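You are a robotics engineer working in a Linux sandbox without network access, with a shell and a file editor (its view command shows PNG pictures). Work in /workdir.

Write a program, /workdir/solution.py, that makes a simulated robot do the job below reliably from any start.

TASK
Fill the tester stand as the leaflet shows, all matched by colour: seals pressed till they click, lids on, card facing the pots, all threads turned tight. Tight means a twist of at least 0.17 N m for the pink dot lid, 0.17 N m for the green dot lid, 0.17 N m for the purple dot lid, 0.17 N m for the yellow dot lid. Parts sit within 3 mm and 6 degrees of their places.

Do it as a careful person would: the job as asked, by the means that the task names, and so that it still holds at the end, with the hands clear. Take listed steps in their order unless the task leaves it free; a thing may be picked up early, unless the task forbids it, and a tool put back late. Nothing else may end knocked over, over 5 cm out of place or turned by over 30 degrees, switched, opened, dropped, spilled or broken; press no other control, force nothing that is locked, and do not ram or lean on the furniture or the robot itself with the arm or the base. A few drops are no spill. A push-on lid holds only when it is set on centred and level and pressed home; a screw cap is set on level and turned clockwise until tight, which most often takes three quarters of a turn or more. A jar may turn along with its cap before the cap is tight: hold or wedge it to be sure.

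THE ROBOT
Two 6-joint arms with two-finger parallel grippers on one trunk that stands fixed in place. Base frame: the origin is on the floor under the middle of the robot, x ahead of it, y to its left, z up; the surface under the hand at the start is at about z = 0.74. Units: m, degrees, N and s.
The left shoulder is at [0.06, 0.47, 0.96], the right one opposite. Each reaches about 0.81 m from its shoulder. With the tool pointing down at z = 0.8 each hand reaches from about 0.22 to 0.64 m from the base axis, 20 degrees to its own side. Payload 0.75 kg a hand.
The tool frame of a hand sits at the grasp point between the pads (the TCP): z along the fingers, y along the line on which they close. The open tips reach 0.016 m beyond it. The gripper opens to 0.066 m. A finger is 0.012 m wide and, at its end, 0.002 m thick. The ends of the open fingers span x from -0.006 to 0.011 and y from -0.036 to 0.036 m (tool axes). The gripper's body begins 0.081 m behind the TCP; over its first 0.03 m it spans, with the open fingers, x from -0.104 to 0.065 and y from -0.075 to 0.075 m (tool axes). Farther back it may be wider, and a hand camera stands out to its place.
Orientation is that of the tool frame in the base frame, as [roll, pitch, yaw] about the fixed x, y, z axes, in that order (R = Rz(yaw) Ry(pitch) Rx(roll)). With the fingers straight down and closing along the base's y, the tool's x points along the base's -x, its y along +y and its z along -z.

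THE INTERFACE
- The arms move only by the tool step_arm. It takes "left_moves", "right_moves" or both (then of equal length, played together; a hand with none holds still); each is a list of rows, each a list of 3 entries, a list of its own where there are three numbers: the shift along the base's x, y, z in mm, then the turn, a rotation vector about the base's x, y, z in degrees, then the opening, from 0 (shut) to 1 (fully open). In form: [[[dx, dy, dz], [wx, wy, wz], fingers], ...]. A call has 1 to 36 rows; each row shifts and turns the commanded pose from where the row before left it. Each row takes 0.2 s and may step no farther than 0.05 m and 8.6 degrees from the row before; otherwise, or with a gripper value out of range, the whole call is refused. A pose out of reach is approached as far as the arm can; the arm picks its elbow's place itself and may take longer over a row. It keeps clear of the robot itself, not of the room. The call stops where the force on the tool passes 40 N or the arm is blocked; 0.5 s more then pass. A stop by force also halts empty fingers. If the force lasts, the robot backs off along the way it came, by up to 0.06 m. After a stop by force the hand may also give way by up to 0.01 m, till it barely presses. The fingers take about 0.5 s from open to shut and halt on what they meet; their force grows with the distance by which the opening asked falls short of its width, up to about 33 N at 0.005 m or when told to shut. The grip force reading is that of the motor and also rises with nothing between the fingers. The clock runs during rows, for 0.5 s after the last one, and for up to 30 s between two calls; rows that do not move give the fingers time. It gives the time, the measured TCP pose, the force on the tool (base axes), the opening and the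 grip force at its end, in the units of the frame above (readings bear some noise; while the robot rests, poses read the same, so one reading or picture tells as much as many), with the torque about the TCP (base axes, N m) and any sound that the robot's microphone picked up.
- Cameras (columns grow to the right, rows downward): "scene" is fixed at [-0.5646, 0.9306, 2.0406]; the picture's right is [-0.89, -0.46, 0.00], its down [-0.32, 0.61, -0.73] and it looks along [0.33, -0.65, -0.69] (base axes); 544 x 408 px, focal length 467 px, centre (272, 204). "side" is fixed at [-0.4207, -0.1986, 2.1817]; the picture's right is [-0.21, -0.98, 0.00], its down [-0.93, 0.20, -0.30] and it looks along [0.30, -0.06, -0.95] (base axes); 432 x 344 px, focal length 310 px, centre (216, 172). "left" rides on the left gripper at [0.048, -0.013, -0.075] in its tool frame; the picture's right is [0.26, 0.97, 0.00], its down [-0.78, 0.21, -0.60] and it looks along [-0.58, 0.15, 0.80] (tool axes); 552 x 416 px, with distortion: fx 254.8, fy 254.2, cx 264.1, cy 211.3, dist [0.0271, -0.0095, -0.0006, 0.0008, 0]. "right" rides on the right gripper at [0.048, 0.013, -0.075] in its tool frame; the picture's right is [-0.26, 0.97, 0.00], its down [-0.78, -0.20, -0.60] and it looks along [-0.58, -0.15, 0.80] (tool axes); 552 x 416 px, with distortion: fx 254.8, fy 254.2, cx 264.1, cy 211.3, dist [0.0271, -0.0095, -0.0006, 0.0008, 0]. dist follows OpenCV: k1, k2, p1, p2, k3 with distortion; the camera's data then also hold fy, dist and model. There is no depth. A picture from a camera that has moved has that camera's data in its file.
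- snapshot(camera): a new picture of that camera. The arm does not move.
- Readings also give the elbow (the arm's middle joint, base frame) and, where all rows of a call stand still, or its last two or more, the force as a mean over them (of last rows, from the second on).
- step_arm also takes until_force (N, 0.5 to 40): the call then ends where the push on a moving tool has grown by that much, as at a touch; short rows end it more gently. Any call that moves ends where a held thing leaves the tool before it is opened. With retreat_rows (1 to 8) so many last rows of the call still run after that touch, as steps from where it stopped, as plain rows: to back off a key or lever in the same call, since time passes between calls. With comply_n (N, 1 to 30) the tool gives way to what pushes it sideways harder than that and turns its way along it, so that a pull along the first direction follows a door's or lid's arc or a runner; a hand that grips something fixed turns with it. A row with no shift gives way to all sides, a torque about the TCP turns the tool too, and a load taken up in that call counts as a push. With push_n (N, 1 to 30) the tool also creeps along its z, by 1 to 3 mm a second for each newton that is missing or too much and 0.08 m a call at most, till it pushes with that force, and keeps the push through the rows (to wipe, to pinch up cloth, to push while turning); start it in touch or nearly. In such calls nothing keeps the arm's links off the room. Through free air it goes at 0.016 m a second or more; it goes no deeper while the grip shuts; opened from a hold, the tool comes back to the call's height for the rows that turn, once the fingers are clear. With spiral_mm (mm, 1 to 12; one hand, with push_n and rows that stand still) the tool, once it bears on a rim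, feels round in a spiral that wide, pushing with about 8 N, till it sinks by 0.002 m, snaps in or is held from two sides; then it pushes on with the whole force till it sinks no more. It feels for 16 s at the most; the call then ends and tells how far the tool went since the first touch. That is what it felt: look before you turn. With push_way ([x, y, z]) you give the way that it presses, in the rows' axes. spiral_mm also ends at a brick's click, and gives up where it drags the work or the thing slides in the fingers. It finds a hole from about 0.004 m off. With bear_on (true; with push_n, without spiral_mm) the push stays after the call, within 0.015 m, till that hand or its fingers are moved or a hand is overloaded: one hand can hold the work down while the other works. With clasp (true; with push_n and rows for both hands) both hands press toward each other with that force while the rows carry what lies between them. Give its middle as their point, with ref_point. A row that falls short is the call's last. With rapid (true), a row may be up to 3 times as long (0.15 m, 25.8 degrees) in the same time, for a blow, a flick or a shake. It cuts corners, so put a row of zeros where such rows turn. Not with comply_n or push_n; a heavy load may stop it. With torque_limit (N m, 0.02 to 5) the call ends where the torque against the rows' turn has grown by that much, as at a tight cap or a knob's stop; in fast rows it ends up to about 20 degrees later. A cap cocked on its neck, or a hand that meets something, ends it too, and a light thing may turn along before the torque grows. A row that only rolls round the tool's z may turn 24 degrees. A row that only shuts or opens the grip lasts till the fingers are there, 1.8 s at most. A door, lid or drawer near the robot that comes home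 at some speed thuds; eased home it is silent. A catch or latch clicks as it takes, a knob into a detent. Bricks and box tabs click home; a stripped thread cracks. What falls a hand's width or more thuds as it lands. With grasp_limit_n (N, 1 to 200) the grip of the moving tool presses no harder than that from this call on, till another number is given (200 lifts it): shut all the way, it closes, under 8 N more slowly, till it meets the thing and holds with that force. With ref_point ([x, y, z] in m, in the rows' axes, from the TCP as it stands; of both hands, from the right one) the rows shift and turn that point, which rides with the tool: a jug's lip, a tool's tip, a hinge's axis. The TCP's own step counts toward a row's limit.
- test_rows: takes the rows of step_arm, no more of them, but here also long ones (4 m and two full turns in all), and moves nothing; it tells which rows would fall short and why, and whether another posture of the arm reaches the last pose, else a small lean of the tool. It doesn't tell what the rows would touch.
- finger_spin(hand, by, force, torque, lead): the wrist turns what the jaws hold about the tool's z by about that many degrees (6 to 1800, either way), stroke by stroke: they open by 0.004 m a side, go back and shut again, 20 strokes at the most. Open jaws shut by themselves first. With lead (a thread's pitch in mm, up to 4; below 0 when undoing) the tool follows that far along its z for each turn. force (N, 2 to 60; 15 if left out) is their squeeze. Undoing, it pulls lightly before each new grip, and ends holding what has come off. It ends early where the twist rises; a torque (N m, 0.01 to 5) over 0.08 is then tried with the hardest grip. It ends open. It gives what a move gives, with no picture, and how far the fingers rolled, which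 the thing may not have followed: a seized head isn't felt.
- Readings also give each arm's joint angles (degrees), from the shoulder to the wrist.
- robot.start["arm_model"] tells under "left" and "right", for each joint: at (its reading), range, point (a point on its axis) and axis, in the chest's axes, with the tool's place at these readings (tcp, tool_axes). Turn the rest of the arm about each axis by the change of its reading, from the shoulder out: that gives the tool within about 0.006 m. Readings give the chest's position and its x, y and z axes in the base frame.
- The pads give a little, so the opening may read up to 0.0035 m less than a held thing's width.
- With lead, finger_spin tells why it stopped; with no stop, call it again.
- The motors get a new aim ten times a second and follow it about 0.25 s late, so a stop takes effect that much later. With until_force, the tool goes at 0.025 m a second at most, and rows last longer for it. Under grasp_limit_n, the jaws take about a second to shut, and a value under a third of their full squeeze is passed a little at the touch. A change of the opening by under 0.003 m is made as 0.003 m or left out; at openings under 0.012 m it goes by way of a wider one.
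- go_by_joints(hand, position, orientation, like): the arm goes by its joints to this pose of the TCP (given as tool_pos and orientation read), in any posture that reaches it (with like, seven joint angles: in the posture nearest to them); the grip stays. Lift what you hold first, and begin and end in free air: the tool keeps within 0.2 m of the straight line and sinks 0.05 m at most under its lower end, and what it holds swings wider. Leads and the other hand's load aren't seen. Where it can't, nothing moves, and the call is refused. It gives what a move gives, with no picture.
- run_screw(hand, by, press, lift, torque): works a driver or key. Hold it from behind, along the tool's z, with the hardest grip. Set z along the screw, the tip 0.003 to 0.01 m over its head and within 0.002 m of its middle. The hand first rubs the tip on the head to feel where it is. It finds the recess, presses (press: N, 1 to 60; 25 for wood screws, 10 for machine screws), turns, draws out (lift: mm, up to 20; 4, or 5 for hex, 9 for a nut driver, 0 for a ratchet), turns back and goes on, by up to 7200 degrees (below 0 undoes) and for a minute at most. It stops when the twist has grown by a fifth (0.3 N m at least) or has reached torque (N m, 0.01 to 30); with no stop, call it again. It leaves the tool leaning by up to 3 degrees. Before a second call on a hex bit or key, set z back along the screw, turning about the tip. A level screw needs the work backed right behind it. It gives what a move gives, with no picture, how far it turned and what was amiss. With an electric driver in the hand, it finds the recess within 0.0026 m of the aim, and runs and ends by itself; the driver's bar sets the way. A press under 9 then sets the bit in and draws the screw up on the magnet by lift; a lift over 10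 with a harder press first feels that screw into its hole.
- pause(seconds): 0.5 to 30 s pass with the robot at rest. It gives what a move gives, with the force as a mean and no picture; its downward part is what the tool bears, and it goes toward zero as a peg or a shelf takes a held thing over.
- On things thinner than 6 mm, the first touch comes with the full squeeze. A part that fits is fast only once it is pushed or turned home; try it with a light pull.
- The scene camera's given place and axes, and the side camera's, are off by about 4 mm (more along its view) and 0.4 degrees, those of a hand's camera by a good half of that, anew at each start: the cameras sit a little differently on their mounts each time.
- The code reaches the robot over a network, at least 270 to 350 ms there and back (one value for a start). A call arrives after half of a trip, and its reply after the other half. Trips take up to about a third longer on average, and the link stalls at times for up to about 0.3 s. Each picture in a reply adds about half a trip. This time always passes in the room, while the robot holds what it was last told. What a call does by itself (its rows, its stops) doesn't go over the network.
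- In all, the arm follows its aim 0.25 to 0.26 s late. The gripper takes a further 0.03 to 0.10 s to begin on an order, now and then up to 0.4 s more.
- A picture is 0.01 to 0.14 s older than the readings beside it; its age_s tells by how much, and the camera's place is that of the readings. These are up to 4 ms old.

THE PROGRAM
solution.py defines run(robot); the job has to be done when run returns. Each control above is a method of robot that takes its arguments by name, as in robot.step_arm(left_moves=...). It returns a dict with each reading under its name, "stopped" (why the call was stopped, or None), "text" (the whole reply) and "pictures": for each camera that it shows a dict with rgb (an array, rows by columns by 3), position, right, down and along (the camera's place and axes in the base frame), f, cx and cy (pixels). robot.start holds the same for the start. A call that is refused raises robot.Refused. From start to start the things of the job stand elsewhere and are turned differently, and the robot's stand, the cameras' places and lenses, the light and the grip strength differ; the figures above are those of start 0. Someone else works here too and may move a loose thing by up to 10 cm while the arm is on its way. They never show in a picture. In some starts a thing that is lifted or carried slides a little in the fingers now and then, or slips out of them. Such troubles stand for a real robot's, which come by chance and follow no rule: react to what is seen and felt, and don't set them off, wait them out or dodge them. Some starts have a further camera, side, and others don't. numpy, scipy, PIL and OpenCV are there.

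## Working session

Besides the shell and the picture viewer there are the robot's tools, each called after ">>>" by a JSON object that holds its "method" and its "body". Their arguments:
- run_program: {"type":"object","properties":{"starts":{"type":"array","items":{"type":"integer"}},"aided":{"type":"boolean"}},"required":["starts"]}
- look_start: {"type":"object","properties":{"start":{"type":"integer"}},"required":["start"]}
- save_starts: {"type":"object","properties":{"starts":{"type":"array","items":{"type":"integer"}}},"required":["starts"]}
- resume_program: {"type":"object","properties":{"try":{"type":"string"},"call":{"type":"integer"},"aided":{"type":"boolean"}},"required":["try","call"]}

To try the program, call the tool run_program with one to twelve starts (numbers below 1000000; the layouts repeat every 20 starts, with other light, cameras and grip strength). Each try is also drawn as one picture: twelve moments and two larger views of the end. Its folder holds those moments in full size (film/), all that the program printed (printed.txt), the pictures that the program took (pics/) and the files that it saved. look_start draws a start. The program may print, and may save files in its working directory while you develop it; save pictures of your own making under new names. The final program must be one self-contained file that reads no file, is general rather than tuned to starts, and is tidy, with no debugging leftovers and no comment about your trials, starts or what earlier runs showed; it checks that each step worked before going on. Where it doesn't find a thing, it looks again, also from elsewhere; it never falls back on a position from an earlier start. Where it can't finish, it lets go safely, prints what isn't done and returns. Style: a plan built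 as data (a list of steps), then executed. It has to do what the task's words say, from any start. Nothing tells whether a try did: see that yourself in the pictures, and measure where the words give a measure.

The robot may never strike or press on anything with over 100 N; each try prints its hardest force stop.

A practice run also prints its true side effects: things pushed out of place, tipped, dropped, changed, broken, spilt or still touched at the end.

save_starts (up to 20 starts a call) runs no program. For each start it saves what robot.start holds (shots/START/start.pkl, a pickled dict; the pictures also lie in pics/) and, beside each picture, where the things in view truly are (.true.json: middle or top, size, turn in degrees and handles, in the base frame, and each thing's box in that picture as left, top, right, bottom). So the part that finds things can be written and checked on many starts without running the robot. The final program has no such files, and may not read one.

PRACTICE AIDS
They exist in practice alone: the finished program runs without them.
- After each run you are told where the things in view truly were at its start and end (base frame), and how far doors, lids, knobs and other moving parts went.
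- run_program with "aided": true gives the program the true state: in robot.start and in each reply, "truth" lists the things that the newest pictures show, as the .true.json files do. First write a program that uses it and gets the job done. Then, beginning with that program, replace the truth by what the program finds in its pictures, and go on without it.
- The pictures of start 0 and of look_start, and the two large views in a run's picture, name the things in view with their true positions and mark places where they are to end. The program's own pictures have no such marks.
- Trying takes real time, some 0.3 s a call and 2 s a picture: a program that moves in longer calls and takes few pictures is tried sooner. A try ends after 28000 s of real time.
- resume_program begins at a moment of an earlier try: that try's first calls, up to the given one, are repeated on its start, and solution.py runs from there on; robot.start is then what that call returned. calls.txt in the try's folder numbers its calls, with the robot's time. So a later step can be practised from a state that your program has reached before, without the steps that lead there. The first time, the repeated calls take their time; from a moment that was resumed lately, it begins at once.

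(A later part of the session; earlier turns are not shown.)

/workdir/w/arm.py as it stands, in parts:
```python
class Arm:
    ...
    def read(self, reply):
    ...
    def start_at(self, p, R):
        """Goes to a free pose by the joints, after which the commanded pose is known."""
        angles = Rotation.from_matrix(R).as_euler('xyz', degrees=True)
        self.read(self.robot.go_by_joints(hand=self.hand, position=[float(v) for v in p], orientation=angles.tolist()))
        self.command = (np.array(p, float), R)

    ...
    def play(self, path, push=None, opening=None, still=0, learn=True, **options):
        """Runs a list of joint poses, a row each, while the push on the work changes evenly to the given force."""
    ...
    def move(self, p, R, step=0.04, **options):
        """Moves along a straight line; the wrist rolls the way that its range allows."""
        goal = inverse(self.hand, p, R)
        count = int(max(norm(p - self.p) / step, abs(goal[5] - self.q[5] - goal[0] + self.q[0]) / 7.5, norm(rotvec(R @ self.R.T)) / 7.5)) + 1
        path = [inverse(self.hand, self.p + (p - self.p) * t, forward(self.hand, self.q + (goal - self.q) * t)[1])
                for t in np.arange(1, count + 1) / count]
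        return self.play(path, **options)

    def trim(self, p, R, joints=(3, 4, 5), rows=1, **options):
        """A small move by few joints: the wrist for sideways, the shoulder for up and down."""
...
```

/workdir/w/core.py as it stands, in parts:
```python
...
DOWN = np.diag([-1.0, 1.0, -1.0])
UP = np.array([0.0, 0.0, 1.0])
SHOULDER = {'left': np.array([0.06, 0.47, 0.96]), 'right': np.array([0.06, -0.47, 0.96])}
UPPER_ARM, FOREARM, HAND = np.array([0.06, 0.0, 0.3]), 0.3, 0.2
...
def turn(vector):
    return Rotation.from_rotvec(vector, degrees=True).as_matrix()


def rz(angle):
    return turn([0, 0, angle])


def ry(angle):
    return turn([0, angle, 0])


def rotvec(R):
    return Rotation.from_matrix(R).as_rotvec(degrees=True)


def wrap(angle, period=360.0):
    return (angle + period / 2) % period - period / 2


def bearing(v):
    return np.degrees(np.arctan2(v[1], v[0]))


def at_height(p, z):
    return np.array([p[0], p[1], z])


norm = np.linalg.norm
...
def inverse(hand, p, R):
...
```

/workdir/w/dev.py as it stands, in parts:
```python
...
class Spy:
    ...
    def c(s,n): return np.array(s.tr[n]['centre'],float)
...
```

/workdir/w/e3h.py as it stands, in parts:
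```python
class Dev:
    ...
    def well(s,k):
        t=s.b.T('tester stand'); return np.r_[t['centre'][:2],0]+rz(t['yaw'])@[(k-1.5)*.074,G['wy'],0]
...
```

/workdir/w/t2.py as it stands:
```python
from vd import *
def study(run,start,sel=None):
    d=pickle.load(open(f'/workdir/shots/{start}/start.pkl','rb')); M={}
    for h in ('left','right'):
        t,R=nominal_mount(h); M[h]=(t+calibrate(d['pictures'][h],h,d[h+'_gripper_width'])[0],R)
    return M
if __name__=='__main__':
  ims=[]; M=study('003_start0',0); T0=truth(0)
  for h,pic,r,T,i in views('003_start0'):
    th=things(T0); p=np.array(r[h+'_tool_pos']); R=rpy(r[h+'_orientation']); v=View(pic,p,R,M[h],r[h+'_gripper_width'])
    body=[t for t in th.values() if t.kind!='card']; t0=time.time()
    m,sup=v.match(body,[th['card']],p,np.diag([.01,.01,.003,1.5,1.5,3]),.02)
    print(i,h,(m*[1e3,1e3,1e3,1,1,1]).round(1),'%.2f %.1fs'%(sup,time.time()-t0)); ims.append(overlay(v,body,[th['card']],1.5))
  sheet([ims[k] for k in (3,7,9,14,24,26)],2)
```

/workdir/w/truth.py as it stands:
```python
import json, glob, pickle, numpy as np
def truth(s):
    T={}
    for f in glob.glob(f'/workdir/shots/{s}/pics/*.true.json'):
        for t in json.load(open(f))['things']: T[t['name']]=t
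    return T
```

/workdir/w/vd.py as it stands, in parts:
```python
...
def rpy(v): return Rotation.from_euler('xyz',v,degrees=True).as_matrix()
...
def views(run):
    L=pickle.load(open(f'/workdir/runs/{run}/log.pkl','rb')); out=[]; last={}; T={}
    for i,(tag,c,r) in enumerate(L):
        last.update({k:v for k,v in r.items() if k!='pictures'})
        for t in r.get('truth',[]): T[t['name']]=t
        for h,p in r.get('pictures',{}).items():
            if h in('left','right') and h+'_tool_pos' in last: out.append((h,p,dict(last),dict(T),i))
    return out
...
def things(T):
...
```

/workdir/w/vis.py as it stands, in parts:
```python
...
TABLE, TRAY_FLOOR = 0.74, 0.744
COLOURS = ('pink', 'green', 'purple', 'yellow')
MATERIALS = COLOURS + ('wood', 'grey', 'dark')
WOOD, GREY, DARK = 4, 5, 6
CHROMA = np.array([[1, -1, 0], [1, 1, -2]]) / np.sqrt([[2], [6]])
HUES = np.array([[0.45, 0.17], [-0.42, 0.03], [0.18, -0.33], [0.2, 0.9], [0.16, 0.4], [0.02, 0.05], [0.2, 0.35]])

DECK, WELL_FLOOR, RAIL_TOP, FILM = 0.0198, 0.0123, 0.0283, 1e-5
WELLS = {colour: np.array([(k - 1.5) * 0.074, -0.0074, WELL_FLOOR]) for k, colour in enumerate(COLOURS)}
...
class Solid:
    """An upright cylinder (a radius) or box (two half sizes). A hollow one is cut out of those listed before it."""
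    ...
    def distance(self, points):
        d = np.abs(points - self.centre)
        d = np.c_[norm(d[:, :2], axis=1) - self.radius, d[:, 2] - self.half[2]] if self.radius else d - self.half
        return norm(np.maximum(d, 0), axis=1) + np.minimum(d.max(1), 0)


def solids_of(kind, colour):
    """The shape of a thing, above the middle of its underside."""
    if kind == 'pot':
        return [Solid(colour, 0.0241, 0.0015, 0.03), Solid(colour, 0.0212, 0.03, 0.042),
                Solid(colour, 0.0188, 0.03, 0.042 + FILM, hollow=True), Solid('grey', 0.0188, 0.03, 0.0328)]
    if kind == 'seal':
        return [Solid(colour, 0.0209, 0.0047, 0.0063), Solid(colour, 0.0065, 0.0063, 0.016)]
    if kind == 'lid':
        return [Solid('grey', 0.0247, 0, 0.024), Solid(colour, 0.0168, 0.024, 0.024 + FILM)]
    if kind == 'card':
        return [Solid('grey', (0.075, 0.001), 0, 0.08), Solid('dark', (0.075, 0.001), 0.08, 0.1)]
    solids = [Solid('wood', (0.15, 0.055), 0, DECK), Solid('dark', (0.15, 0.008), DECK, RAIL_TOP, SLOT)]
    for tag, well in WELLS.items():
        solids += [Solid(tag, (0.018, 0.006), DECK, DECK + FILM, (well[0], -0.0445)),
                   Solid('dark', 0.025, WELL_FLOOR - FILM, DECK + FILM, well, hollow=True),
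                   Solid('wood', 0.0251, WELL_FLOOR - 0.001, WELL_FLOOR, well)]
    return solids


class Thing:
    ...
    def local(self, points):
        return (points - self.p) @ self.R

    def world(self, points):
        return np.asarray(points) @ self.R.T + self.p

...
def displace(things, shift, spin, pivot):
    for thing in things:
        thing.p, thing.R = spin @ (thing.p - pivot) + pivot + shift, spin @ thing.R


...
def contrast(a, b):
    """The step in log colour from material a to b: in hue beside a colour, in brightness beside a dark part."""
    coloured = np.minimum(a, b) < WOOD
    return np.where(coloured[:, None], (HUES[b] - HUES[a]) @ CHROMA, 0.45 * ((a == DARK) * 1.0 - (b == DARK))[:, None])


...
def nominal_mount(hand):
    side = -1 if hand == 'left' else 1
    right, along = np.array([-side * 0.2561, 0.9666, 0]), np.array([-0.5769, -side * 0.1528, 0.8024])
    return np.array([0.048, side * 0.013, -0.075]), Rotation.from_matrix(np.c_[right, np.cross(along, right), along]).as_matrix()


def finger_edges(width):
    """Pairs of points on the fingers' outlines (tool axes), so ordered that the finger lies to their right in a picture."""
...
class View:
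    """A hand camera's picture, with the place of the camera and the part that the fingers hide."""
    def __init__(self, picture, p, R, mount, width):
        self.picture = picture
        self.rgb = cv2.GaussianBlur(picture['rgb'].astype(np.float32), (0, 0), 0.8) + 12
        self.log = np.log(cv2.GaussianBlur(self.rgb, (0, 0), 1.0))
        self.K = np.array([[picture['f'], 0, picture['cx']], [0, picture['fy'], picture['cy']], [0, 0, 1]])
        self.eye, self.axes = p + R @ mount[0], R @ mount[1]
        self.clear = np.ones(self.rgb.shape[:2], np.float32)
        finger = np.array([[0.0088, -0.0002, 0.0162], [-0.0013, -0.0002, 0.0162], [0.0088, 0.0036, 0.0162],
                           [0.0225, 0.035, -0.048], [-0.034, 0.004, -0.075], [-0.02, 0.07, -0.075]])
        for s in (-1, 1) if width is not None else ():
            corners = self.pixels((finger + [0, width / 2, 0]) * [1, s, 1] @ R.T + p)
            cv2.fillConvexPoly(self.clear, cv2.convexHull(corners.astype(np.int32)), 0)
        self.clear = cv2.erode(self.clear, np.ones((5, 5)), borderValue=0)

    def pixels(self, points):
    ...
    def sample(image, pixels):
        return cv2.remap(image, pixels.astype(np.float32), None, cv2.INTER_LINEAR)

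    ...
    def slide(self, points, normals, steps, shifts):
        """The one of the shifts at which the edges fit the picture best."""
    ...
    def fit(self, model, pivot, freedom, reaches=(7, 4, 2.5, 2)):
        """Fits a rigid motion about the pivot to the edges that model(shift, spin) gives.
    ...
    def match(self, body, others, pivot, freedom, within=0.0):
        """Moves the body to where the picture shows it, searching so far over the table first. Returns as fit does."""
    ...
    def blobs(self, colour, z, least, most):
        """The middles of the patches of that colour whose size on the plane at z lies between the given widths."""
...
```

View /workdir/w/a.png

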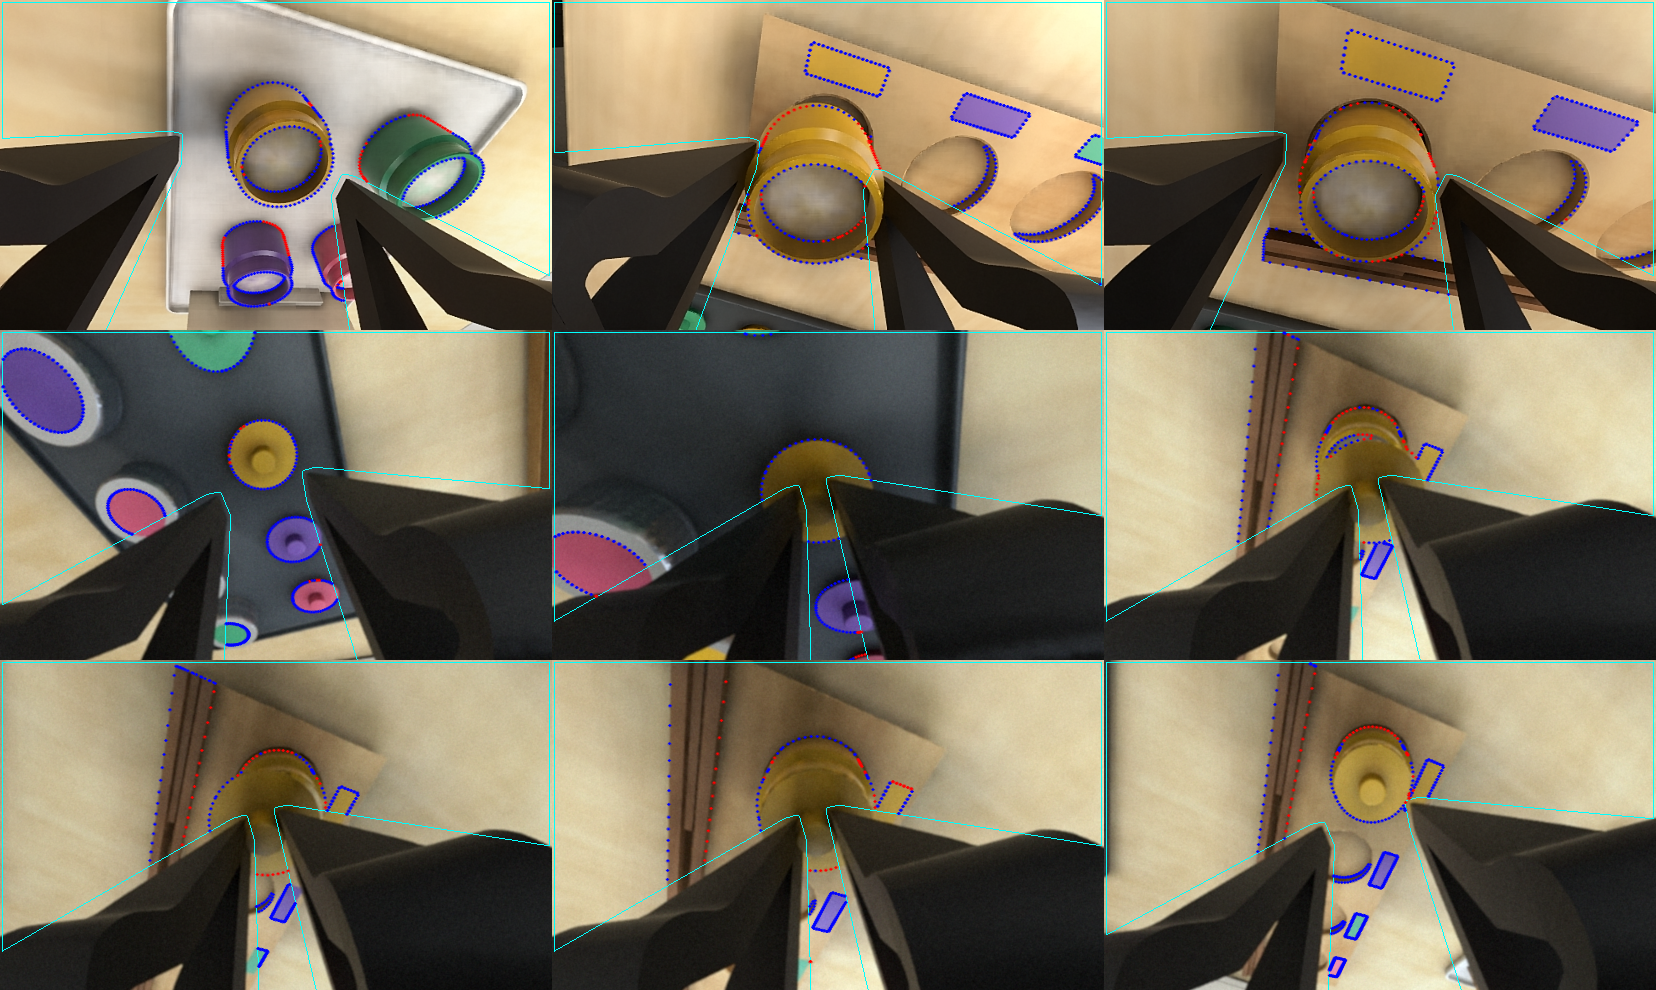

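```bash
cd /workdir/w; python - <<'E'
s=open('vis.py').read()
s=s.replace("MATERIALS = COLOURS + ('wood', 'grey', 'dark')\nWOOD, GREY, DARK = 4, 5, 6","MATERIALS = COLOURS + ('wood', 'grey', 'dark', 'black')\nWOOD, DARK = MATERIALS.index('wood'), MATERIALS.index('dark')")
s=s.replace("[0.02, 0.05], [0.2, 0.35]])","[0.02, 0.05], [0.2, 0.35], [0.1, 0.2]])\nBRIGHTNESS = np.array([0, 0, 0, 0, 0, 0, -0.45, -1.0])")
s=s.replace("0.45 * ((a == DARK) * 1.0 - (b == DARK))[:, None])","(BRIGHTNESS[b] - BRIGHTNESS[a])[:, None])")
s=s.replace("[Solid('grey', (0.075, 0.001), 0, 0.08), Solid('dark', (0.075, 0.001), 0.08, 0.1)]","[Solid('dark', (0.075, 0.001), 0.012, 0.078), Solid('black', (0.075, 0.001), 0.078, 0.1)]")
s=s.replace("[0.0225, 0.035, -0.048], [-0.034, 0.004, -0.075], [-0.02, 0.07, -0.075]])","[0.025, 0.038, -0.046], [-0.034, 0.002, -0.075], [-0.02, 0.07, -0.075]])")
open('vis.py','w').write(s)
E
cat > t.py <<'E'
from vd import *
from t2 import study
for s in range(20):
    T=truth(s); c=lambda n:np.array(T[n]['centre']); pt=T['pot tray']; lt=T['lid tray']
    if s<6 or s>16: print(s,'pt',pt['centre'][:2],pt['yaw'],pt['size'],'card',((c('header card')-c('pot tray'))@rz(pt['yaw']))[:2].round(3),T['header card']['yaw'],'lt',lt['centre'][:2],lt['yaw'],'seal',((c('green seal')-c('lid tray'))@rz(lt['yaw']))[:2].round(3),'stand',T['tester stand']['centre'][:2],T['tester stand']['yaw'])
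ims=[]; M=study('',0)
def rect(v,t,x0,x1,z0,z1,y,f):
    X,Z=np.meshgrid(np.arange(x0,x1,.00025),np.arange(z1,z0,-.00025)); P=np.stack([X,0*X+y,Z] if f else [X,Z,0*X+y],-1)
    return v.sample(np.ascontiguousarray(v.picture['rgb'][:,:,::-1]),v.pixels(t.world(P)))
A=[];B=[]
for h,pic,r,T,i in views('003_start0'):
    th=things(truth(0)); p=np.array(r[h+'_tool_pos']); R=rpy(r[h+'_orientation']); v=View(pic,p,R,M[h],r[h+'_gripper_width'])
    if i in (24,30,32):
        v.match(list(th.values()),[],p,np.diag([.01,.01,.003,1.5,1.5,3]),.02); c=th['card']; m,sup=v.match([c],[t for t in th.values() if t is not c],c.p,np.diag([.002,.002,.001,1,1,1])); print(i,m,sup)
        im=rect(v,c,-.09,.09,-.01,.11,0,1); im[[40,128,440],::4]=255; im[::4,[60,660]]=255; A.append(im[::1,::1])
    if i in (6,12,16):
        v.match([th['stand']],[],p,np.diag([.01,.01,.003,1.5,1.5,3]),.02); im=rect(v,th['stand'],-.18,.18,.03,.065,RAIL_TOP,0); im=(255*(im/255.)**.6).astype(np.uint8); im[::4,[420,1020]]=255; im[[64,80],::12]=255; B.append(im)
cv2.imwrite('a.png',np.vstack([np.hstack(A[:2])]+B))
E
python t.py
```

```text
0 pt [0.422, 0.325] -90.0 [0.19, 0.24, 0.02] card [0.    0.089] -90.0 lt [0.43, -0.248] -93.0 seal [-0.042 -0.103] stand [0.49, 0.049] -119.0
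1 pt [0.422, 0.325] -90.0 [0.19, 0.24, 0.02] card [0.    0.089] -90.0 lt [0.438, -0.246] -85.0 seal [-0.043 -0.103] stand [0.526, 0.051] 74.0
2 pt [0.426, 0.308] -87.0 [0.19, 0.24, 0.02] card [-0.     0.089] -87.0 lt [0.432, -0.23] -90.0 seal [-0.042 -0.103] stand [0.453, -0.019] -17.0
3 pt [0.422, 0.325] -90.0 [0.19, 0.24, 0.02] card [0.    0.089] -90.0 lt [0.433, -0.234] -93.0 seal [-0.042 -0.103] stand [0.5, 0.052] -99.0
4 pt [0.372, 0.275] -90.0 [0.19, 0.24, 0.02] card [0.    0.089] -90.0 lt [0.382, -0.28] -90.0 seal [-0.042 -0.104] stand [0.47, -0.002] -64.0
5 pt [0.47, 0.307] -90.0 [0.19, 0.24, 0.02] card [0.    0.089] -90.0 lt [0.479, -0.221] -89.0 seal [-0.042 -0.103] stand [0.505, 0.085] -159.0Traceback (most recent call last):
  File "/workdir/w/t.py", line 4, in <module>
    T=truth(s); c=lambda n:np.array(T[n]['centre']); pt=T['pot tray']; lt=T['lid tray']
                                                        ~^^^^^^^^^^^^
KeyError: 'pot tray'
```

```bash
cd /workdir/w; sed -i '3,5d' t.py; python t.py; python - <<'E'
from truth import truth
for s in range(20):
    T=truth(s); g=lambda n:(T[n]['centre'][:2],T[n]['yaw']) if n in T else None
    print(s,g('tester stand'),'card',g('header card'),'lt',g('lid tray'))
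E
```

```text
24 [ 0.0001 -0.0001  0.0002 -0.0631 -0.047   0.0758] 0.7262569832402235
30 [ 0.0001  0.      0.     -0.0615 -0.021  -0.0539] 0.6326530612244898
32 [-0.      0.     -0.     -0.0123 -0.0528 -0.1081] 0.6206896551724138
0 ([0.49, 0.049], -119.0) card ([0.511, 0.325], -90.0) lt ([0.43, -0.248], -93.0)
1 ([0.526, 0.051], 74.0) card ([0.511, 0.325], -90.0) lt ([0.438, -0.246], -85.0)
2 ([0.453, -0.019], -17.0) card ([0.515, 0.313], -87.0) lt ([0.432, -0.23], -90.0)
3 ([0.5, 0.052], -99.0) card ([0.511, 0.325], -90.0) lt ([0.433, -0.234], -93.0)
4 ([0.47, -0.002], -64.0) card ([0.461, 0.275], -90.0) lt ([0.382, -0.28], -90.0)
5 ([0.505, 0.085], -159.0) card ([0.559, 0.307], -90.0) lt ([0.479, -0.221], -89.0)
6 ([0.446, 0.054], -180.0) card ([0.511, 0.325], -90.0) lt ([0.438, -0.232], -73.0)
7 ([0.515, -0.027], 180.0) card ([0.561, 0.22], -90.0) lt ([0.484, -0.309], -89.0)
8 ([0.457, 0.049], 102.0) card ([0.511, 0.325], -90.0) lt ([0.432, -0.23], -90.0)
9 ([0.54, -0.005], -89.0) card ([0.561, 0.275], -90.0) lt ([0.479, -0.283], -90.0)
10 ([0.427, 0.032], -169.0) card ([0.459, 0.322], -88.0) lt ([0.382, -0.23], -90.0)
11 ([0.422, -0.087], -172.0) card ([0.459, 0.197], -96.0) lt ([0.381, -0.345], -88.0)
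12 ([0.557, -0.021], -90.0) card ([0.608, 0.263], -91.0) lt ([0.532, -0.299], -94.0)
13 ([0.495, 0.037], 157.0) card ([0.555, 0.306], -90.0) lt ([0.483, -0.22], -92.0)
14 ([0.52, -0.049], -9.0) card ([0.56, 0.301], -91.0) lt ([0.481, -0.24], -90.0)
15 ([0.508, 0.06], -175.0) card ([0.558, 0.315], -94.0) lt ([0.482, -0.23], -90.0)
16 ([0.47, 0.044], -93.0) card ([0.511, 0.325], -90.0) lt ([0.432, -0.23], -90.0)
17 ([0.602, 0.046], -89.0) card ([0.61, 0.309], -91.0) lt ([0.531, -0.22], -93.0)
18 ([0.453, -0.071], 176.0) card ([0.509, 0.209], -94.0) lt ([0.432, -0.33], -90.0)
19 ([0.515, 0.033], -83.0) card ([0.511, 0.313], -89.0) lt ([0.432, -0.23], -90.0)
```

View /workdir/w/a.png

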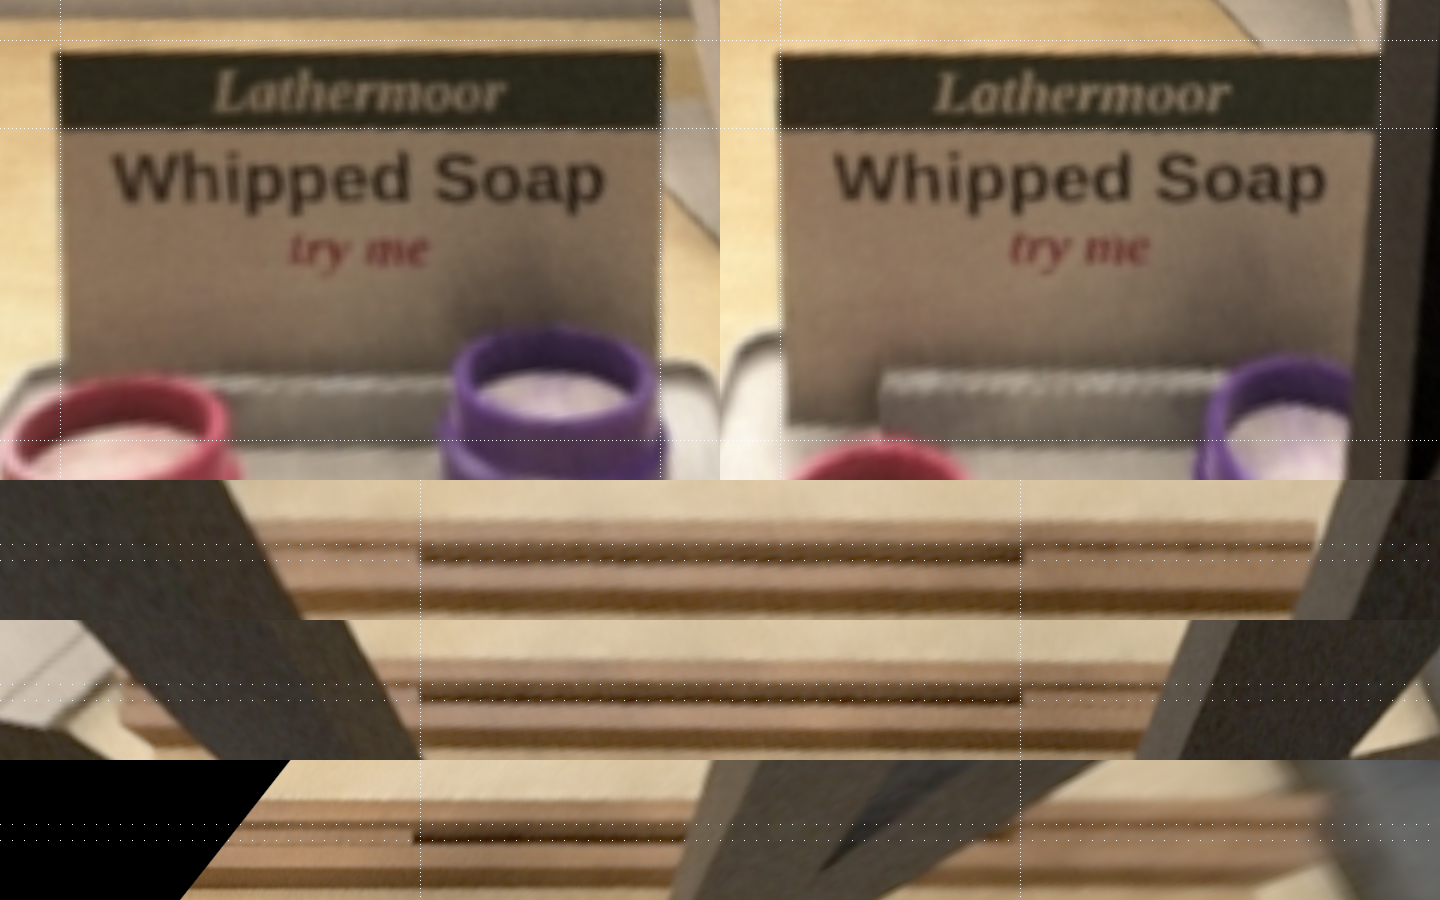

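```bash
cd /workdir/w; python - <<'E'
import pickle
d=pickle.load(open('/workdir/shots/0/start.pkl','rb'))
print([j['range'] for j in d['arm_model']['left']['joints']] if 'joints' in d['arm_model']['left'] else d['arm_model']['left'])
L=pickle.load(open('/workdir/runs/010_start10/log.pkl','rb'))
for n,k,r in L:
    if r.get('heard'): print(repr(r['heard']), r['text'][-200:]); break
print([k for k in L[5][2]])
E
sed -i "s/0.012, 0.078), Solid('black', (0.075, 0.001), 0.078, 0.1)/0, 0.08), Solid('black', (0.075, 0.001), 0.08, 0.1)/" vis.py
cat > job.py <<'E'


# ---------------------------------------------------------------- the hands

TIP = np.array([0.0037, 0.0, 0.016])
PAD = np.array([0.0033, 0.0, 0.010])
CARRY_HEIGHT = 0.85


class Trouble(Exception):
    """A step has not worked this time."""


def attitude(heading, tilt=0.0, sideways=0.0):
    """Fingers down with the camera behind them, tipped out along the heading and then to its left."""
    return rz(heading) @ ry(-tilt) @ turn([sideways, 0, 0]) @ DOWN


def hand_points(width):
    """Points on the outside of the fingers and on the front of the gripper's body, in tool axes."""
    fingers = [[x, s * (width / 2 + y), 0.016 - back] for s in (-1, 1) for back in np.arange(0.001, 0.08, 0.008)
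               for x in (0.0085 + 0.21 * back, -0.001 - 0.36 * back) for y in (0, 0.0033 + 0.42 * back)]
    return np.array(fingers + [[x, y, -0.081] for x in np.linspace(-0.104, 0.065, 8) for y in np.linspace(-0.075, 0.075, 7)])


class Hand(Arm):
    """An arm with its camera, in true poses: it learns from its pictures how far the readings are off."""

    def __init__(self, robot, hand):
        super().__init__(robot, hand)
        self.mount, self.mount_shifts = nominal_mount(hand), []
        self.lean, self.roll, self.rise = np.zeros(3), 0.0, 0.0
        self.held, self.hold = None, None
        self.parked = False

    def radial(self, p):
        return bearing(p - SHOULDER[self.hand])

    def leaning(self, p):
        return turn(rz(self.radial(p)) @ self.lean)

    def pose(self):
        return self.p + UP * self.rise, self.leaning(self.p) @ self.R @ rz(self.roll)

    def reading(self, p, R):
        return p - UP * self.rise, self.leaning(p).T @ R @ rz(-self.roll)

    def reaches(self, p, R, spare=0.0):
        p, R = self.reading(p, R)
        if not 0.2 < norm(p - HAND * R[:, 2] - SHOULDER[self.hand]) < 0.595 - spare:
            return False
        q = inverse(self.hand, p, R)
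        return q[2] < 175 and abs(q[3]) < 110 and 12 < q[4] < 122 and abs(q[5]) < 165

    def go(self, p, R, step=0.04, **options):
        self.parked = False
        arrived = self.move(*self.reading(p, R), step, **options)
        self.carry()
        return arrived

    def nudge(self, p, R, *how, **options):
        self.trim(*self.reading(p, R), *how, **options)
        self.carry()

    def rise_to(self, z):
        p, R = self.pose()
        if p[2] < z - 0.004:
            self.go(at_height(p, z), R, 0.025, push=(0, 0, 0))

    def travel(self, p, R, **options):
        """Up to a free height, across, and down to the pose."""
        self.rise_to(min(p[2], CARRY_HEIGHT + 0.03))
        if norm((p - self.pose()[0])[:2]) > 0.04:
            self.go(p + UP * max(0.012, 0.87 - p[2]) * (self.held is None or p[2] > 0.87 or 0.3), R, **options)
        self.go(p, R, 0.015, **options)

    def park(self):
        if not self.parked:
            p, R = SHOULDER[self.hand] + [0.27, 0, 0.02], attitude(0)
            if self.command is None:
                self.start_at(p, R)
            else:
                self.rise_to(0.89)
                self.go(p, R, 0.048, opening=1.0)
            self.parked = True

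    def take_hold(self, thing):
        p, R = self.pose()
        self.held, self.hold = thing, ((thing.p - p) @ R, R.T @ thing.R)

    def carry(self):
        if self.held:
            p, R = self.pose()
            self.held.p, self.held.R = p + R @ self.hold[0], R @ self.hold[1]

    def look(self):
        picture = self.robot.snapshot(camera=self.hand)['pictures'][self.hand]
        if len(self.mount_shifts) < 3 and self.width > 0.065:
            self.find_mount(picture)
        return View(picture, *self.pose(), self.mount, self.width)

    def find_mount(self, picture):
        """Finds where the camera really sits from the outlines of the open fingers."""
        place, axes = nominal_mount(self.hand)
        view, pairs = View(picture, np.zeros(3), np.eye(3), (place, axes), None), finger_edges(self.width)
        normals, steps, grid = view.normals(pairs), np.full((len(pairs), 3), -0.6), np.arange(-8, 9) / 1000
        shift = view.slide(pairs[:, 0], normals, steps, np.array([[x, y, z] for x in grid for y in grid for z in grid[::2]]))
        motion, support = view.fit(lambda more, _: (pairs[:, 0] + shift + more, normals, steps), np.zeros(3), np.eye(6)[:, :3] * 0.003)
        if support > 0.8:
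            self.mount_shifts.append(shift + motion[:3])
            self.mount = (place - np.median(self.mount_shifts, axis=0), axes)

    def overlook(self, point, heading=None, distance=0.36):
        """Looks at a point from above, so that it shows just clear of the fingertips."""
        heading = self.radial(point) if heading is None else heading
        for tilt in range(0, 50, 5):
            R = attitude(heading, tilt)
            p = point - R @ (self.mount[0] + distance * np.array([-0.35, 0, 0.94]))
            if self.reaches(p, R, 0.01):
                self.rise_to(0.89)
                self.go(p, R, 0.048, opening=1.0)
                return self.look()


# ---------------------------------------------------------------- the job

GRIP = {'pot': (0.024, 1.0, 0.048), 'seal': (0.0145, 0.5, 0.013), 'lid': (0.013, 1.0, 0.049)}
SEAT = {'pot': (0.0, 0.008), 'seal': (0.038, 0.004), 'lid': (0.036, 0.007)}
PATCH = {'pot': (0.025, 0.03, 0.1), 'seal': (0.006, 0.028, 0.06), 'lid': (0.024, 0.022, 0.048)}
STAND_YAW = -90.0
LOOSE, UNSETTLED = np.diag([0.005, 0.005, 0.003, 0, 0, 0]), np.diag([0.003, 0.003, 0.003, 4, 4, 0])
SPOTS = np.array([[0.48, 0.0], [0.42, 0.28], [0.42, -0.28], [0.34, 0.0], [0.54, 0.26], [0.54, -0.26], [0.6, 0.0],
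                  [0.34, 0.2], [0.34, -0.2], [0.4, 0.42], [0.4, -0.42], [0.5, 0.13], [0.5, -0.13]])


class Job:
    def __init__(self, robot):
        self.hands = [Hand(robot, name) for name in SHOULDER]
        self.stand, self.card = Thing('stand'), Thing('card')
        self.parts = {(kind, colour): Thing(kind, colour) for kind in GRIP for colour in COLOURS}
        self.seated, self.survey_views, self.berth = [], [], None

    def use(self, hand):
        for other in self.hands:
            if other is not hand or hand.command is None:
                other.park()
        return hand

    def nearest_hand(self, p):
        return min(self.hands, key=lambda hand: norm(p[:2] - SHOULDER[hand.hand][:2]))

    def others(self, *but):
        return [thing for thing in (self.stand, self.card, *self.parts.values()) if thing.p is not None and thing not in but]

    # ------------------------------------------------------------ seeing

    def body(self, thing):
        return [thing] + (self.seated if thing is self.stand else [])

    def locate(self, view, thing, freedom, within=0.0, seeds=None, pivot=None, enough=0.55):
        """Fits the thing to the picture from each seed pose and keeps the best fit, if it is good enough."""
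        body = self.body(thing)
        best = (enough, None, [(part.p, part.R) for part in body])
        for p, R in [(thing.p, thing.R)] if seeds is None else seeds:
            if thing.p is not None:
                displace(body[1:], p - thing.p, R @ thing.R.T, thing.p)
            thing.p, thing.R = p, R
            motion, support = view.match(body, self.others(*body), p if pivot is None else pivot, freedom, within)
            if support > best[0]:
                best = (support, motion, [(part.p, part.R) for part in body])
            if support > 0.8:
                break
        for part, pose in zip(body, best[2]):
            part.p, part.R = pose
        return best[1]

    def seeds(self, view, thing):
        """Poses from which to fit a thing: where it was last seen, and where patches of its colours suggest."""
        seeds = [] if thing.p is None else [(thing.p, thing.R)]
        if thing is self.stand:
            tags = [(well[0], tag) for colour, well in WELLS.items() for tag in view.blobs(colour, TABLE + DECK, 0.015, 0.05)]
            for (x, a), (x2, b) in itertools.combinations(tags, 2):
                if x2 > x and abs(norm(b - a) - (x2 - x)) < 0.012:
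                    R = rz(bearing(b - a))
                    seeds.append(((a + b) / 2 - R @ [(x + x2) / 2, TAG_Y, DECK], R))
        elif thing is self.card:
            pots = [self.parts['pot', colour].p for colour in COLOURS if self.parts['pot', colour] not in self.seated]
            if pots and all(p is not None for p in pots):
                middle = at_height(np.median(pots, axis=0), TRAY_FLOOR)
                seeds += [(middle + [x, y, 0], rz(yaw)) for yaw in (-90, -100, -80) for x in (0.11, 0.07, 0.15) for y in (0, -0.03, 0.03)]
        else:
            height, least, most = PATCH[thing.kind]
            seeds += [(at_height(p, TRAY_FLOOR), np.eye(3)) for p in view.blobs(thing.colour, TRAY_FLOOR + height, least, most)
                      if min(norm((p - shoulder)[:2]) for shoulder in SHOULDER.values()) < 0.7]
        return seeds

    def see(self, hand, view, thing):
        """Finds the thing in the picture. The stand also tells how the hand really leans and how high it is."""
        if thing is not self.stand:
            freedom = np.diag([0.005, 0.005, 0.003, 2, 2, 3]) if thing is self.card else LOOSE
            return self.locate(view, thing, freedom, 0.02, self.seeds(view, thing)) is not None
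        p = hand.pose()[0]
        if self.locate(view, thing, np.diag([0.01, 0.01, 0.003, 1.5, 1.5, 4]), 0.02, self.seeds(view, thing), p) is None:
            return False
        level = rz(thing.yaw) @ thing.R.T
        drop = UP * (TABLE - (level @ (thing.p - p) + p)[2])
        displace(self.body(thing), drop, level, p)
        view.eye, view.axes = level @ (view.eye - p) + p + drop, level @ view.axes
        hand.lean, hand.rise = hand.lean + rz(-hand.radial(p)) @ rotvec(level), hand.rise + drop[2]
        hand.carry()
        return True

    def find(self, thing, hand=None):
        """Looks for a thing where it was last seen, then all over the table."""
        around = SPOTS[0 if thing is self.stand else 1 if thing.kind in ('pot', 'card') else 2] if thing.p is None else thing.p[:2]
        spots = [around] + sorted(SPOTS, key=lambda spot: norm(spot - around))[thing.p is None:]
        for spot in spots:
            looker = self.use(hand or self.nearest_hand(spot))
            view = looker.overlook(at_height(spot, TABLE))
            if view and self.see(looker, view, thing):
                return view
        raise Trouble(f'the {thing.name} is nowhere to be seen')

    def survey(self):
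        for hand in self.hands:
            self.survey_views.append(self.find(self.stand, hand))
            self.find_roll(hand)
            self.survey_views = self.survey_views[:-1] + [hand.overlook(np.array([0.36, 0.0, TABLE]))]
            wanted = [thing for (kind, _), thing in self.parts.items() if (kind == 'pot') == (hand.hand == 'left')]
            wanted += [self.card] * (hand.hand == 'left')
            while wanted:
                view = self.find(wanted.pop(0))
                self.survey_views.append(view)
                wanted = [thing for thing in wanted if not self.see(hand, view, thing)]

    def find_roll(self, hand):
        """Finds how far the hand is turned from its reading, by how the stand moves between two pictures."""
        heading, middle, sights = hand.radial(self.stand.p), self.stand.p, []
        for side in (0.08, -0.08, 0.04, -0.04):
            view = hand.overlook(middle + rz(heading) @ [0, side, 0], heading, 0.33)
            if view and self.see(hand, view, self.stand):
                sights.append((hand.pose()[0], self.stand.p))
                moved, slipped = np.subtract(sights[-1], sights[0])
                if norm(moved) > 0.07 and norm(slipped) < 0.17 * norm(moved):
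                    error = wrap(bearing(moved) - bearing(moved - slipped))
                    hand.roll -= error
                    displace([self.stand], 0, rz(error), hand.pose()[0])
                    return
        raise Trouble('the stand could not be sighted from two places')

    # ------------------------------------------------------------ the stand

    def free_table(self, grid):
        """Which points of the table the survey showed as bare wood or under the stand."""
        votes = 0
        for view in self.survey_views:
            pixels, labels, brightness = view.pixels(grid), view.labels(), view.log.mean(2)
            wood = (labels == WOOD) & (brightness > np.median(brightness[labels == WOOD]) - 0.7)
            votes = votes + view.sample(np.float32(np.where(wood, 1.0, -1.0) * view.clear), pixels)
        return (votes > 0) | (np.abs(self.stand.local(grid)[..., :2]) < [0.158, 0.065]).all(-1)

    def choose_berth(self):
        """The free place for the stand from which the wells are least far for both arms."""
        cell = 0.004
        grid = np.stack(np.meshgrid(np.arange(0.16, 0.7, cell), np.arange(-0.36, 0.36, cell), [TABLE], indexing='ij'), -1)[:, :, 0]
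        taken = np.float32(~self.free_table(grid))
        crowding = sum(cv2.blur(taken, (int(long / cell) | 1, int(wide / cell) | 1)) for long, wide in ((0.305, 0.105), (0.33, 0.11)))
        far = np.max([norm(grid + rz(STAND_YAW) @ well - shoulder, axis=2) for well in WELLS.values() for shoulder in SHOULDER.values()], axis=0)
        return grid.reshape(-1, 3)[(far + 0.8 * crowding).argmin()]

    def stand_route(self):
        """Poses (place, yaw) by which the stand comes to its berth; it turns in the middle between the trays."""
        p, yaw = self.stand.p, self.stand.yaw
        change = wrap(STAND_YAW - yaw)
        turning_place = self.berth + [0.085, 0, 0]
        corners = [(p, yaw)] + [(turning_place, yaw), (turning_place, yaw + 0.8 * change)] * int(abs(change) > 20) + [(self.berth, yaw + change)]
        route = [(p, yaw)]
        for (a, first), (b, last) in zip(corners, corners[1:]):
            count = int(max(norm(b - a) / 0.008, abs(last - first) / 4)) + 1
            route += [(a + (b - a) * k / count, first + (last - first) * k / count) for k in range(1, count + 1)]
        return route

    @staticmethod
    def stand_grip(place, yaw, along, facing, tilt, sideways):
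        """The pose of fingers that hold the wood between two wells."""
        R = attitude(yaw + facing, tilt, sideways)
        depth = 0.0012 + 0.005 * np.sin(np.radians(tilt)) + 0.012 * abs(np.sin(np.radians(sideways)))
        return place + rz(yaw) @ [along, WELLS['pink'][1], WELL_FLOOR + depth] - R @ TIP, R

    def bring_stand(self):
        if self.berth is None:
            self.berth = self.choose_berth()
        for _ in range(8):
            if norm(self.stand.p - self.berth) < 0.012 and abs(wrap(self.stand.yaw - STAND_YAW)) < 5:
                return
            self.drag_stand()
        raise Trouble('the stand does not come within reach')

    def drag_stand(self):
        def way(hand, grip):
            poses = (self.stand_grip(*pose, *grip) for pose in self.stand_route())
            return list(itertools.takewhile(lambda pose: hand.reaches(*pose), poses))

        def merit(choice):
            hand, (along, _, tilt, sideways) = choice
            poses = way(*choice)
            if not poses or not hand.reaches(poses[0][0] - 0.045 * poses[0][1][:, 2], poses[0][1], 0.004):
                return -np.inf
            room = min(self.clearance(*pose, 0.05, self.stand) for pose in poses[::4])
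            return len(poses) - tilt / 15 - abs(sideways) / 3 - abs(along) * 50 - 2000 * max(0, 0.01 - room)

        hand, grip = max(itertools.product(self.hands, itertools.product((0, -0.074, 0.074), (90, -90), range(0, 41, 10), (0, 8, -8))), key=merit)
        if merit((hand, grip)) == -np.inf:
            raise Trouble('no hand reaches the stand')

        def pose():
            return self.stand_grip(self.stand.p, self.stand.yaw, *grip)

        self.approach(self.use(hand), self.stand, pose, 0.75)
        self.close_on(hand, pose(), 0.024)
        poses = way(hand, grip) or [pose()]
        hand.play([inverse(hand.hand, *hand.reading(*pose)) for pose in poses], learn=False)
        (p, R), aim = poses[-1], poses[-1][0]
        for _ in range(2):
            aim = aim + at_height(p - hand.pose()[0], 0)
            hand.go(aim, R, 0.005, learn=False)
        hand.play([hand.q], learn=False)
        self.stand.R = rz(bearing(hand.pose()[1][:, 1]) - grip[1] - 90)
        self.stand.p = at_height(self.stand.p + hand.pose()[0] - pose()[0], TABLE)
        hand.grip(0.7)
        self.find(self.stand, hand)

    # ------------------------------------------------------------ gripping

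    def clearance(self, p, R, width, *but):
        points = hand_points(width) @ R.T + p
        near = [thing for thing in self.others(*but) if norm(thing.p - p) < 0.25]
        return min([solid.distance(thing.local(points)).min() for thing in near for solid in thing.solids[:2]], default=1.0)

    def approach(self, hand, thing, pose, opening, back=0.045):
        """Hovers before the pose until a picture from there confirms it."""
        for _ in range(3):
            p, R = pose()
            if not hand.reaches(p - back * R[:, 2], R, -0.008):
                break
            hand.travel(p - back * R[:, 2], R, opening=opening)
            if not self.see(hand, hand.look(), thing):
                self.find(thing)
                break
            if norm(pose()[0] - p) < 0.008:
                return
        raise Trouble(f'the {thing.name} is not where it was')

    def close_on(self, hand, pose, width):
        p, R = pose
        hand.go(p - 0.02 * R[:, 2], R, 0.012)
        hand.go(p, R, 0.008)
        hand.nudge(p, R, (1, 3, 4, 5), learn=False)
        if abs(hand.grip(0.0) - width) > 0.004:
            raise Trouble('the fingers closed on the wrong width')
E
sed -i 's/(well\[0\], -0.0445))/(well[0], TAG_Y))/; s/^SLOT = .*/SLOT, TAG_Y = np.array([0.0, 0.047, DECK]), -0.0445/' vis.py
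sed -i '1s/.*/import itertools\n\nimport numpy as np/' core.py
cat > harness.py <<'E'


# ======== dev harness
import pickle, time, traceback, os
np.set_printoptions(precision=4, suppress=True, linewidth=200)
class Spy:
    def __init__(s,r): s.r=r; s.start=r.start; s.tr={}; s.n=0; s.t=0; s.Refused=r.Refused; s.log=[]; s.note('start',{},r.start)
    def note(s,n,k,rep):
        s.t=rep.get('time_s',s.t); s.log.append((n,{a:b for a,b in k.items() if not a.endswith('moves')},{a:b for a,b in rep.items() if a not in('pictures','text')}))
        for t in rep.get('truth',[]): s.tr[t['name']]=t
        if n not in('snapshot','start'):
            for l in rep['text'].split('\n'):
                if l and not l.startswith(('left','right','time_s','chest')): say('  >>',l[:200])
    def __getattr__(s,n):
        def f(**k):
            rep=getattr(s.r,n)(**k); s.n+=1; s.note(n,k,rep); return rep
        return f
LOG=[]; SPY=None
def say(*a):
    l='[%d %.0fs] '%(SPY.n,SPY.t)+' '.join(str(x) for x in a); open('trace.txt','a').write(l+'\n')
def tname(t): return {'stand':'tester stand','card':'header card'}.get(t.kind) or t.name.replace(' lid',' dot lid')
HT={'pot':.042,'seal':.016,'lid':.024,'card':.1,'stand':.028}
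def tpos(t):
    r=SPY.tr.get(tname(t)); return r and (np.array(r['centre'])-[0,0,HT[t.kind]/2],r['yaw'],r['tilt'])
def mm(v): return str(np.round(np.asarray(v)*1e3,1).tolist()).replace(' ','')
VIEWS=[]
_look=Hand.look
def look(h):
    v=_look(h); v.n=SPY.n; v.hand=h.hand; v.fits=[]; v.pose=h.pose(); v.width=h.width; v.mount=h.mount; v.truth=dict(SPY.tr); VIEWS.append(v); return v
Hand.look=look
_match=View.match
def match(v,*a,**k):
    r=_match(v,*a,**k); v.sup.append(round(float(r[1]),2)); return r
View.match=match
_locate=Job.locate
def locate(j,v,t,*a,**k):
    v.sup=[]; before=t.p; st={o.name:(o.p,o.R) for o in j.others()}; eye=(v.eye,v.axes); r=_locate(j,v,t,*a,**k); T=tpos(t)
    v.fits.append((t.name,st,{o.name:(o.p,o.R) for o in j.others()},[o.name for o in j.body(t)],eye))
    say(' ',v.hand[0],'see',t.name,v.sup[:8],'NO' if r is None else 'd%s tilt%.1f'%(mm(t.p-before) if before is not None else '',np.degrees(np.arccos(min(1,t.R[2,2]))))+(' err%s'%mm(t.p-T[0]) if T else '')+(' yaw%.1f'%wrap(t.yaw-T[1]) if T and t.kind in('stand','card') else ''))
    return r
Job.locate=locate
def traced(cls,name,after=None):
    f=getattr(cls,name)
    def g(s,*a,**k):
        say(name,*[getattr(x,'name',None) or getattr(x,'hand',None) or x for x in a if isinstance(x,(str,Thing,Hand))])
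        r=f(s,*a,**k)
        if after: after(s,r,*a)
        return r
    setattr(cls,name,g)
def errs(h): return '%s lean%s roll%.1f rise%.1f'%(h.hand,h.lean.round(1),h.roll,h.rise*1e3)
traced(Job,'find'); traced(Job,'find_roll',lambda s,r,h:say(errs(h),mm(h.mount_shifts))); traced(Job,'drag_stand',lambda s,r:say('stand',s.stand.p,round(s.stand.yaw),'true',tpos(s.stand)))
traced(Job,'approach',lambda s,r,h,*a:say('  q',h.q.round(0),errs(h))); traced(Job,'close_on',lambda s,r,h,pose,w:say('  closed',h.width,'off',mm(h.pose()[0]-pose[0])))
_ft=Job.free_table
def ft(j,g):
    r=_ft(j,g); j.free=r; return r
Job.free_table=ft
def cb(j,r):
    im=cv2.resize(np.uint8(j.free)*200,None,fx=2,fy=2,interpolation=cv2.INTER_NEAREST); u=lambda x,y:(int((y+.36)/.002),int((x-.16)/.002))
    cv2.rectangle(im,u(r[0]-.055,r[1]-.15),u(r[0]+.055,r[1]+.15),100); cv2.imwrite('free.png',im[::-1,::-1]); say('berth',r)
traced(Job,'choose_berth',cb)
def dump():
    pickle.dump([{k:getattr(v,k) for k in('picture','n','hand','fits','pose','width','mount','truth')} for v in VIEWS],open('views.pkl','wb')); pickle.dump(SPY.log,open('log.pkl','wb'))
E
cat > e11.py <<'E'
def run(robot):
    global SPY
    SPY=Spy(robot); job=Job(SPY)
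    try:
        job.survey(); job.bring_stand()
    except Exception: say(traceback.format_exc()); print(traceback.format_exc()[-300:])
    print(SPY.n,SPY.t,job.berth,tpos(job.stand)); dump()
E
cat core.py arm.py vis.py job.py harness.py e11.py > ../solution.py; python -c "import sys; sys.path.insert(0,'/workdir'); import solution"
```

```text
{'at': [54.56, 30.19, 0.0, 51.09, 0.02, 100.05, 54.25], 'range': [[-175.0, 175.0], [-104.0, 70.0], [0.0, 0.0], [2.0, 178.0], [-175.0, 175.0], [-105.0, 126.0], [-175.0, 175.0]], 'point': [[0.06, 0.47, -0.0481], [0.06, 0.47, 0.0], [0.06, 0.47, 0.0], [0.1773, 0.3052, 0.2294], [0.292, 0.1441, 0.2597], [0.3493, 0.0636, 0.2748], [0.3478, 0.0655, 0.1701]], 'axis': [[0.0, 0.0, -1.0], [0.8147, 0.5799, 0.0], [0.0, 0.0, 0.0], [0.8147, 0.5799, 0.0], [-0.5732, 0.8053, -0.1516], [0.8147, 0.5798, -0.0004], [0.0138, -0.0186, 0.9997]], 'slides': [False, False, False, False, False, False, False], 'tcp': [0.3466, 0.0673, 0.0752], 'tool_axes': [[-0.9999, 0.0046, 0.0131], [0.0048, 0.9998, 0.0186], [-0.013, 0.0186, -0.9997]]}
'snap' 1.109]
right joints allow a turn about the tool's z of: [160.0, -180.0]
chest position: [-0.0001, 0.0, 0.9599]
chest axes: [[1.0, 0.0, 0.0002], [0.0, 1.0, -0.0001], [-0.0002, 0.0001, 1.0]]
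heard: snap
['stopped', 'text', 'time_s', 'left_tool_pos', 'left_orientation', 'left_wrist_force', 'left_torque', 'left_gripper_width', 'left_finger_force', 'left_joint angles', 'left_elbow', 'right_tool_pos', 'right_orientation', 'right_wrist_force', 'right_torque', 'right_gripper_width', 'right_finger_force', 'right_joint angles', 'right_elbow', "right joints allow a turn about the tool's z of", 'chest position', 'chest axes', 'truth', 'pictures']
```

```bash
cd /workdir/w; sed -i 's/return q\[2\] < 175 and abs/return q[1] < 68.5 and abs/' job.py; cat core.py arm.py vis.py job.py harness.py e11.py > ../solution.py
```

```text
(no output)
```

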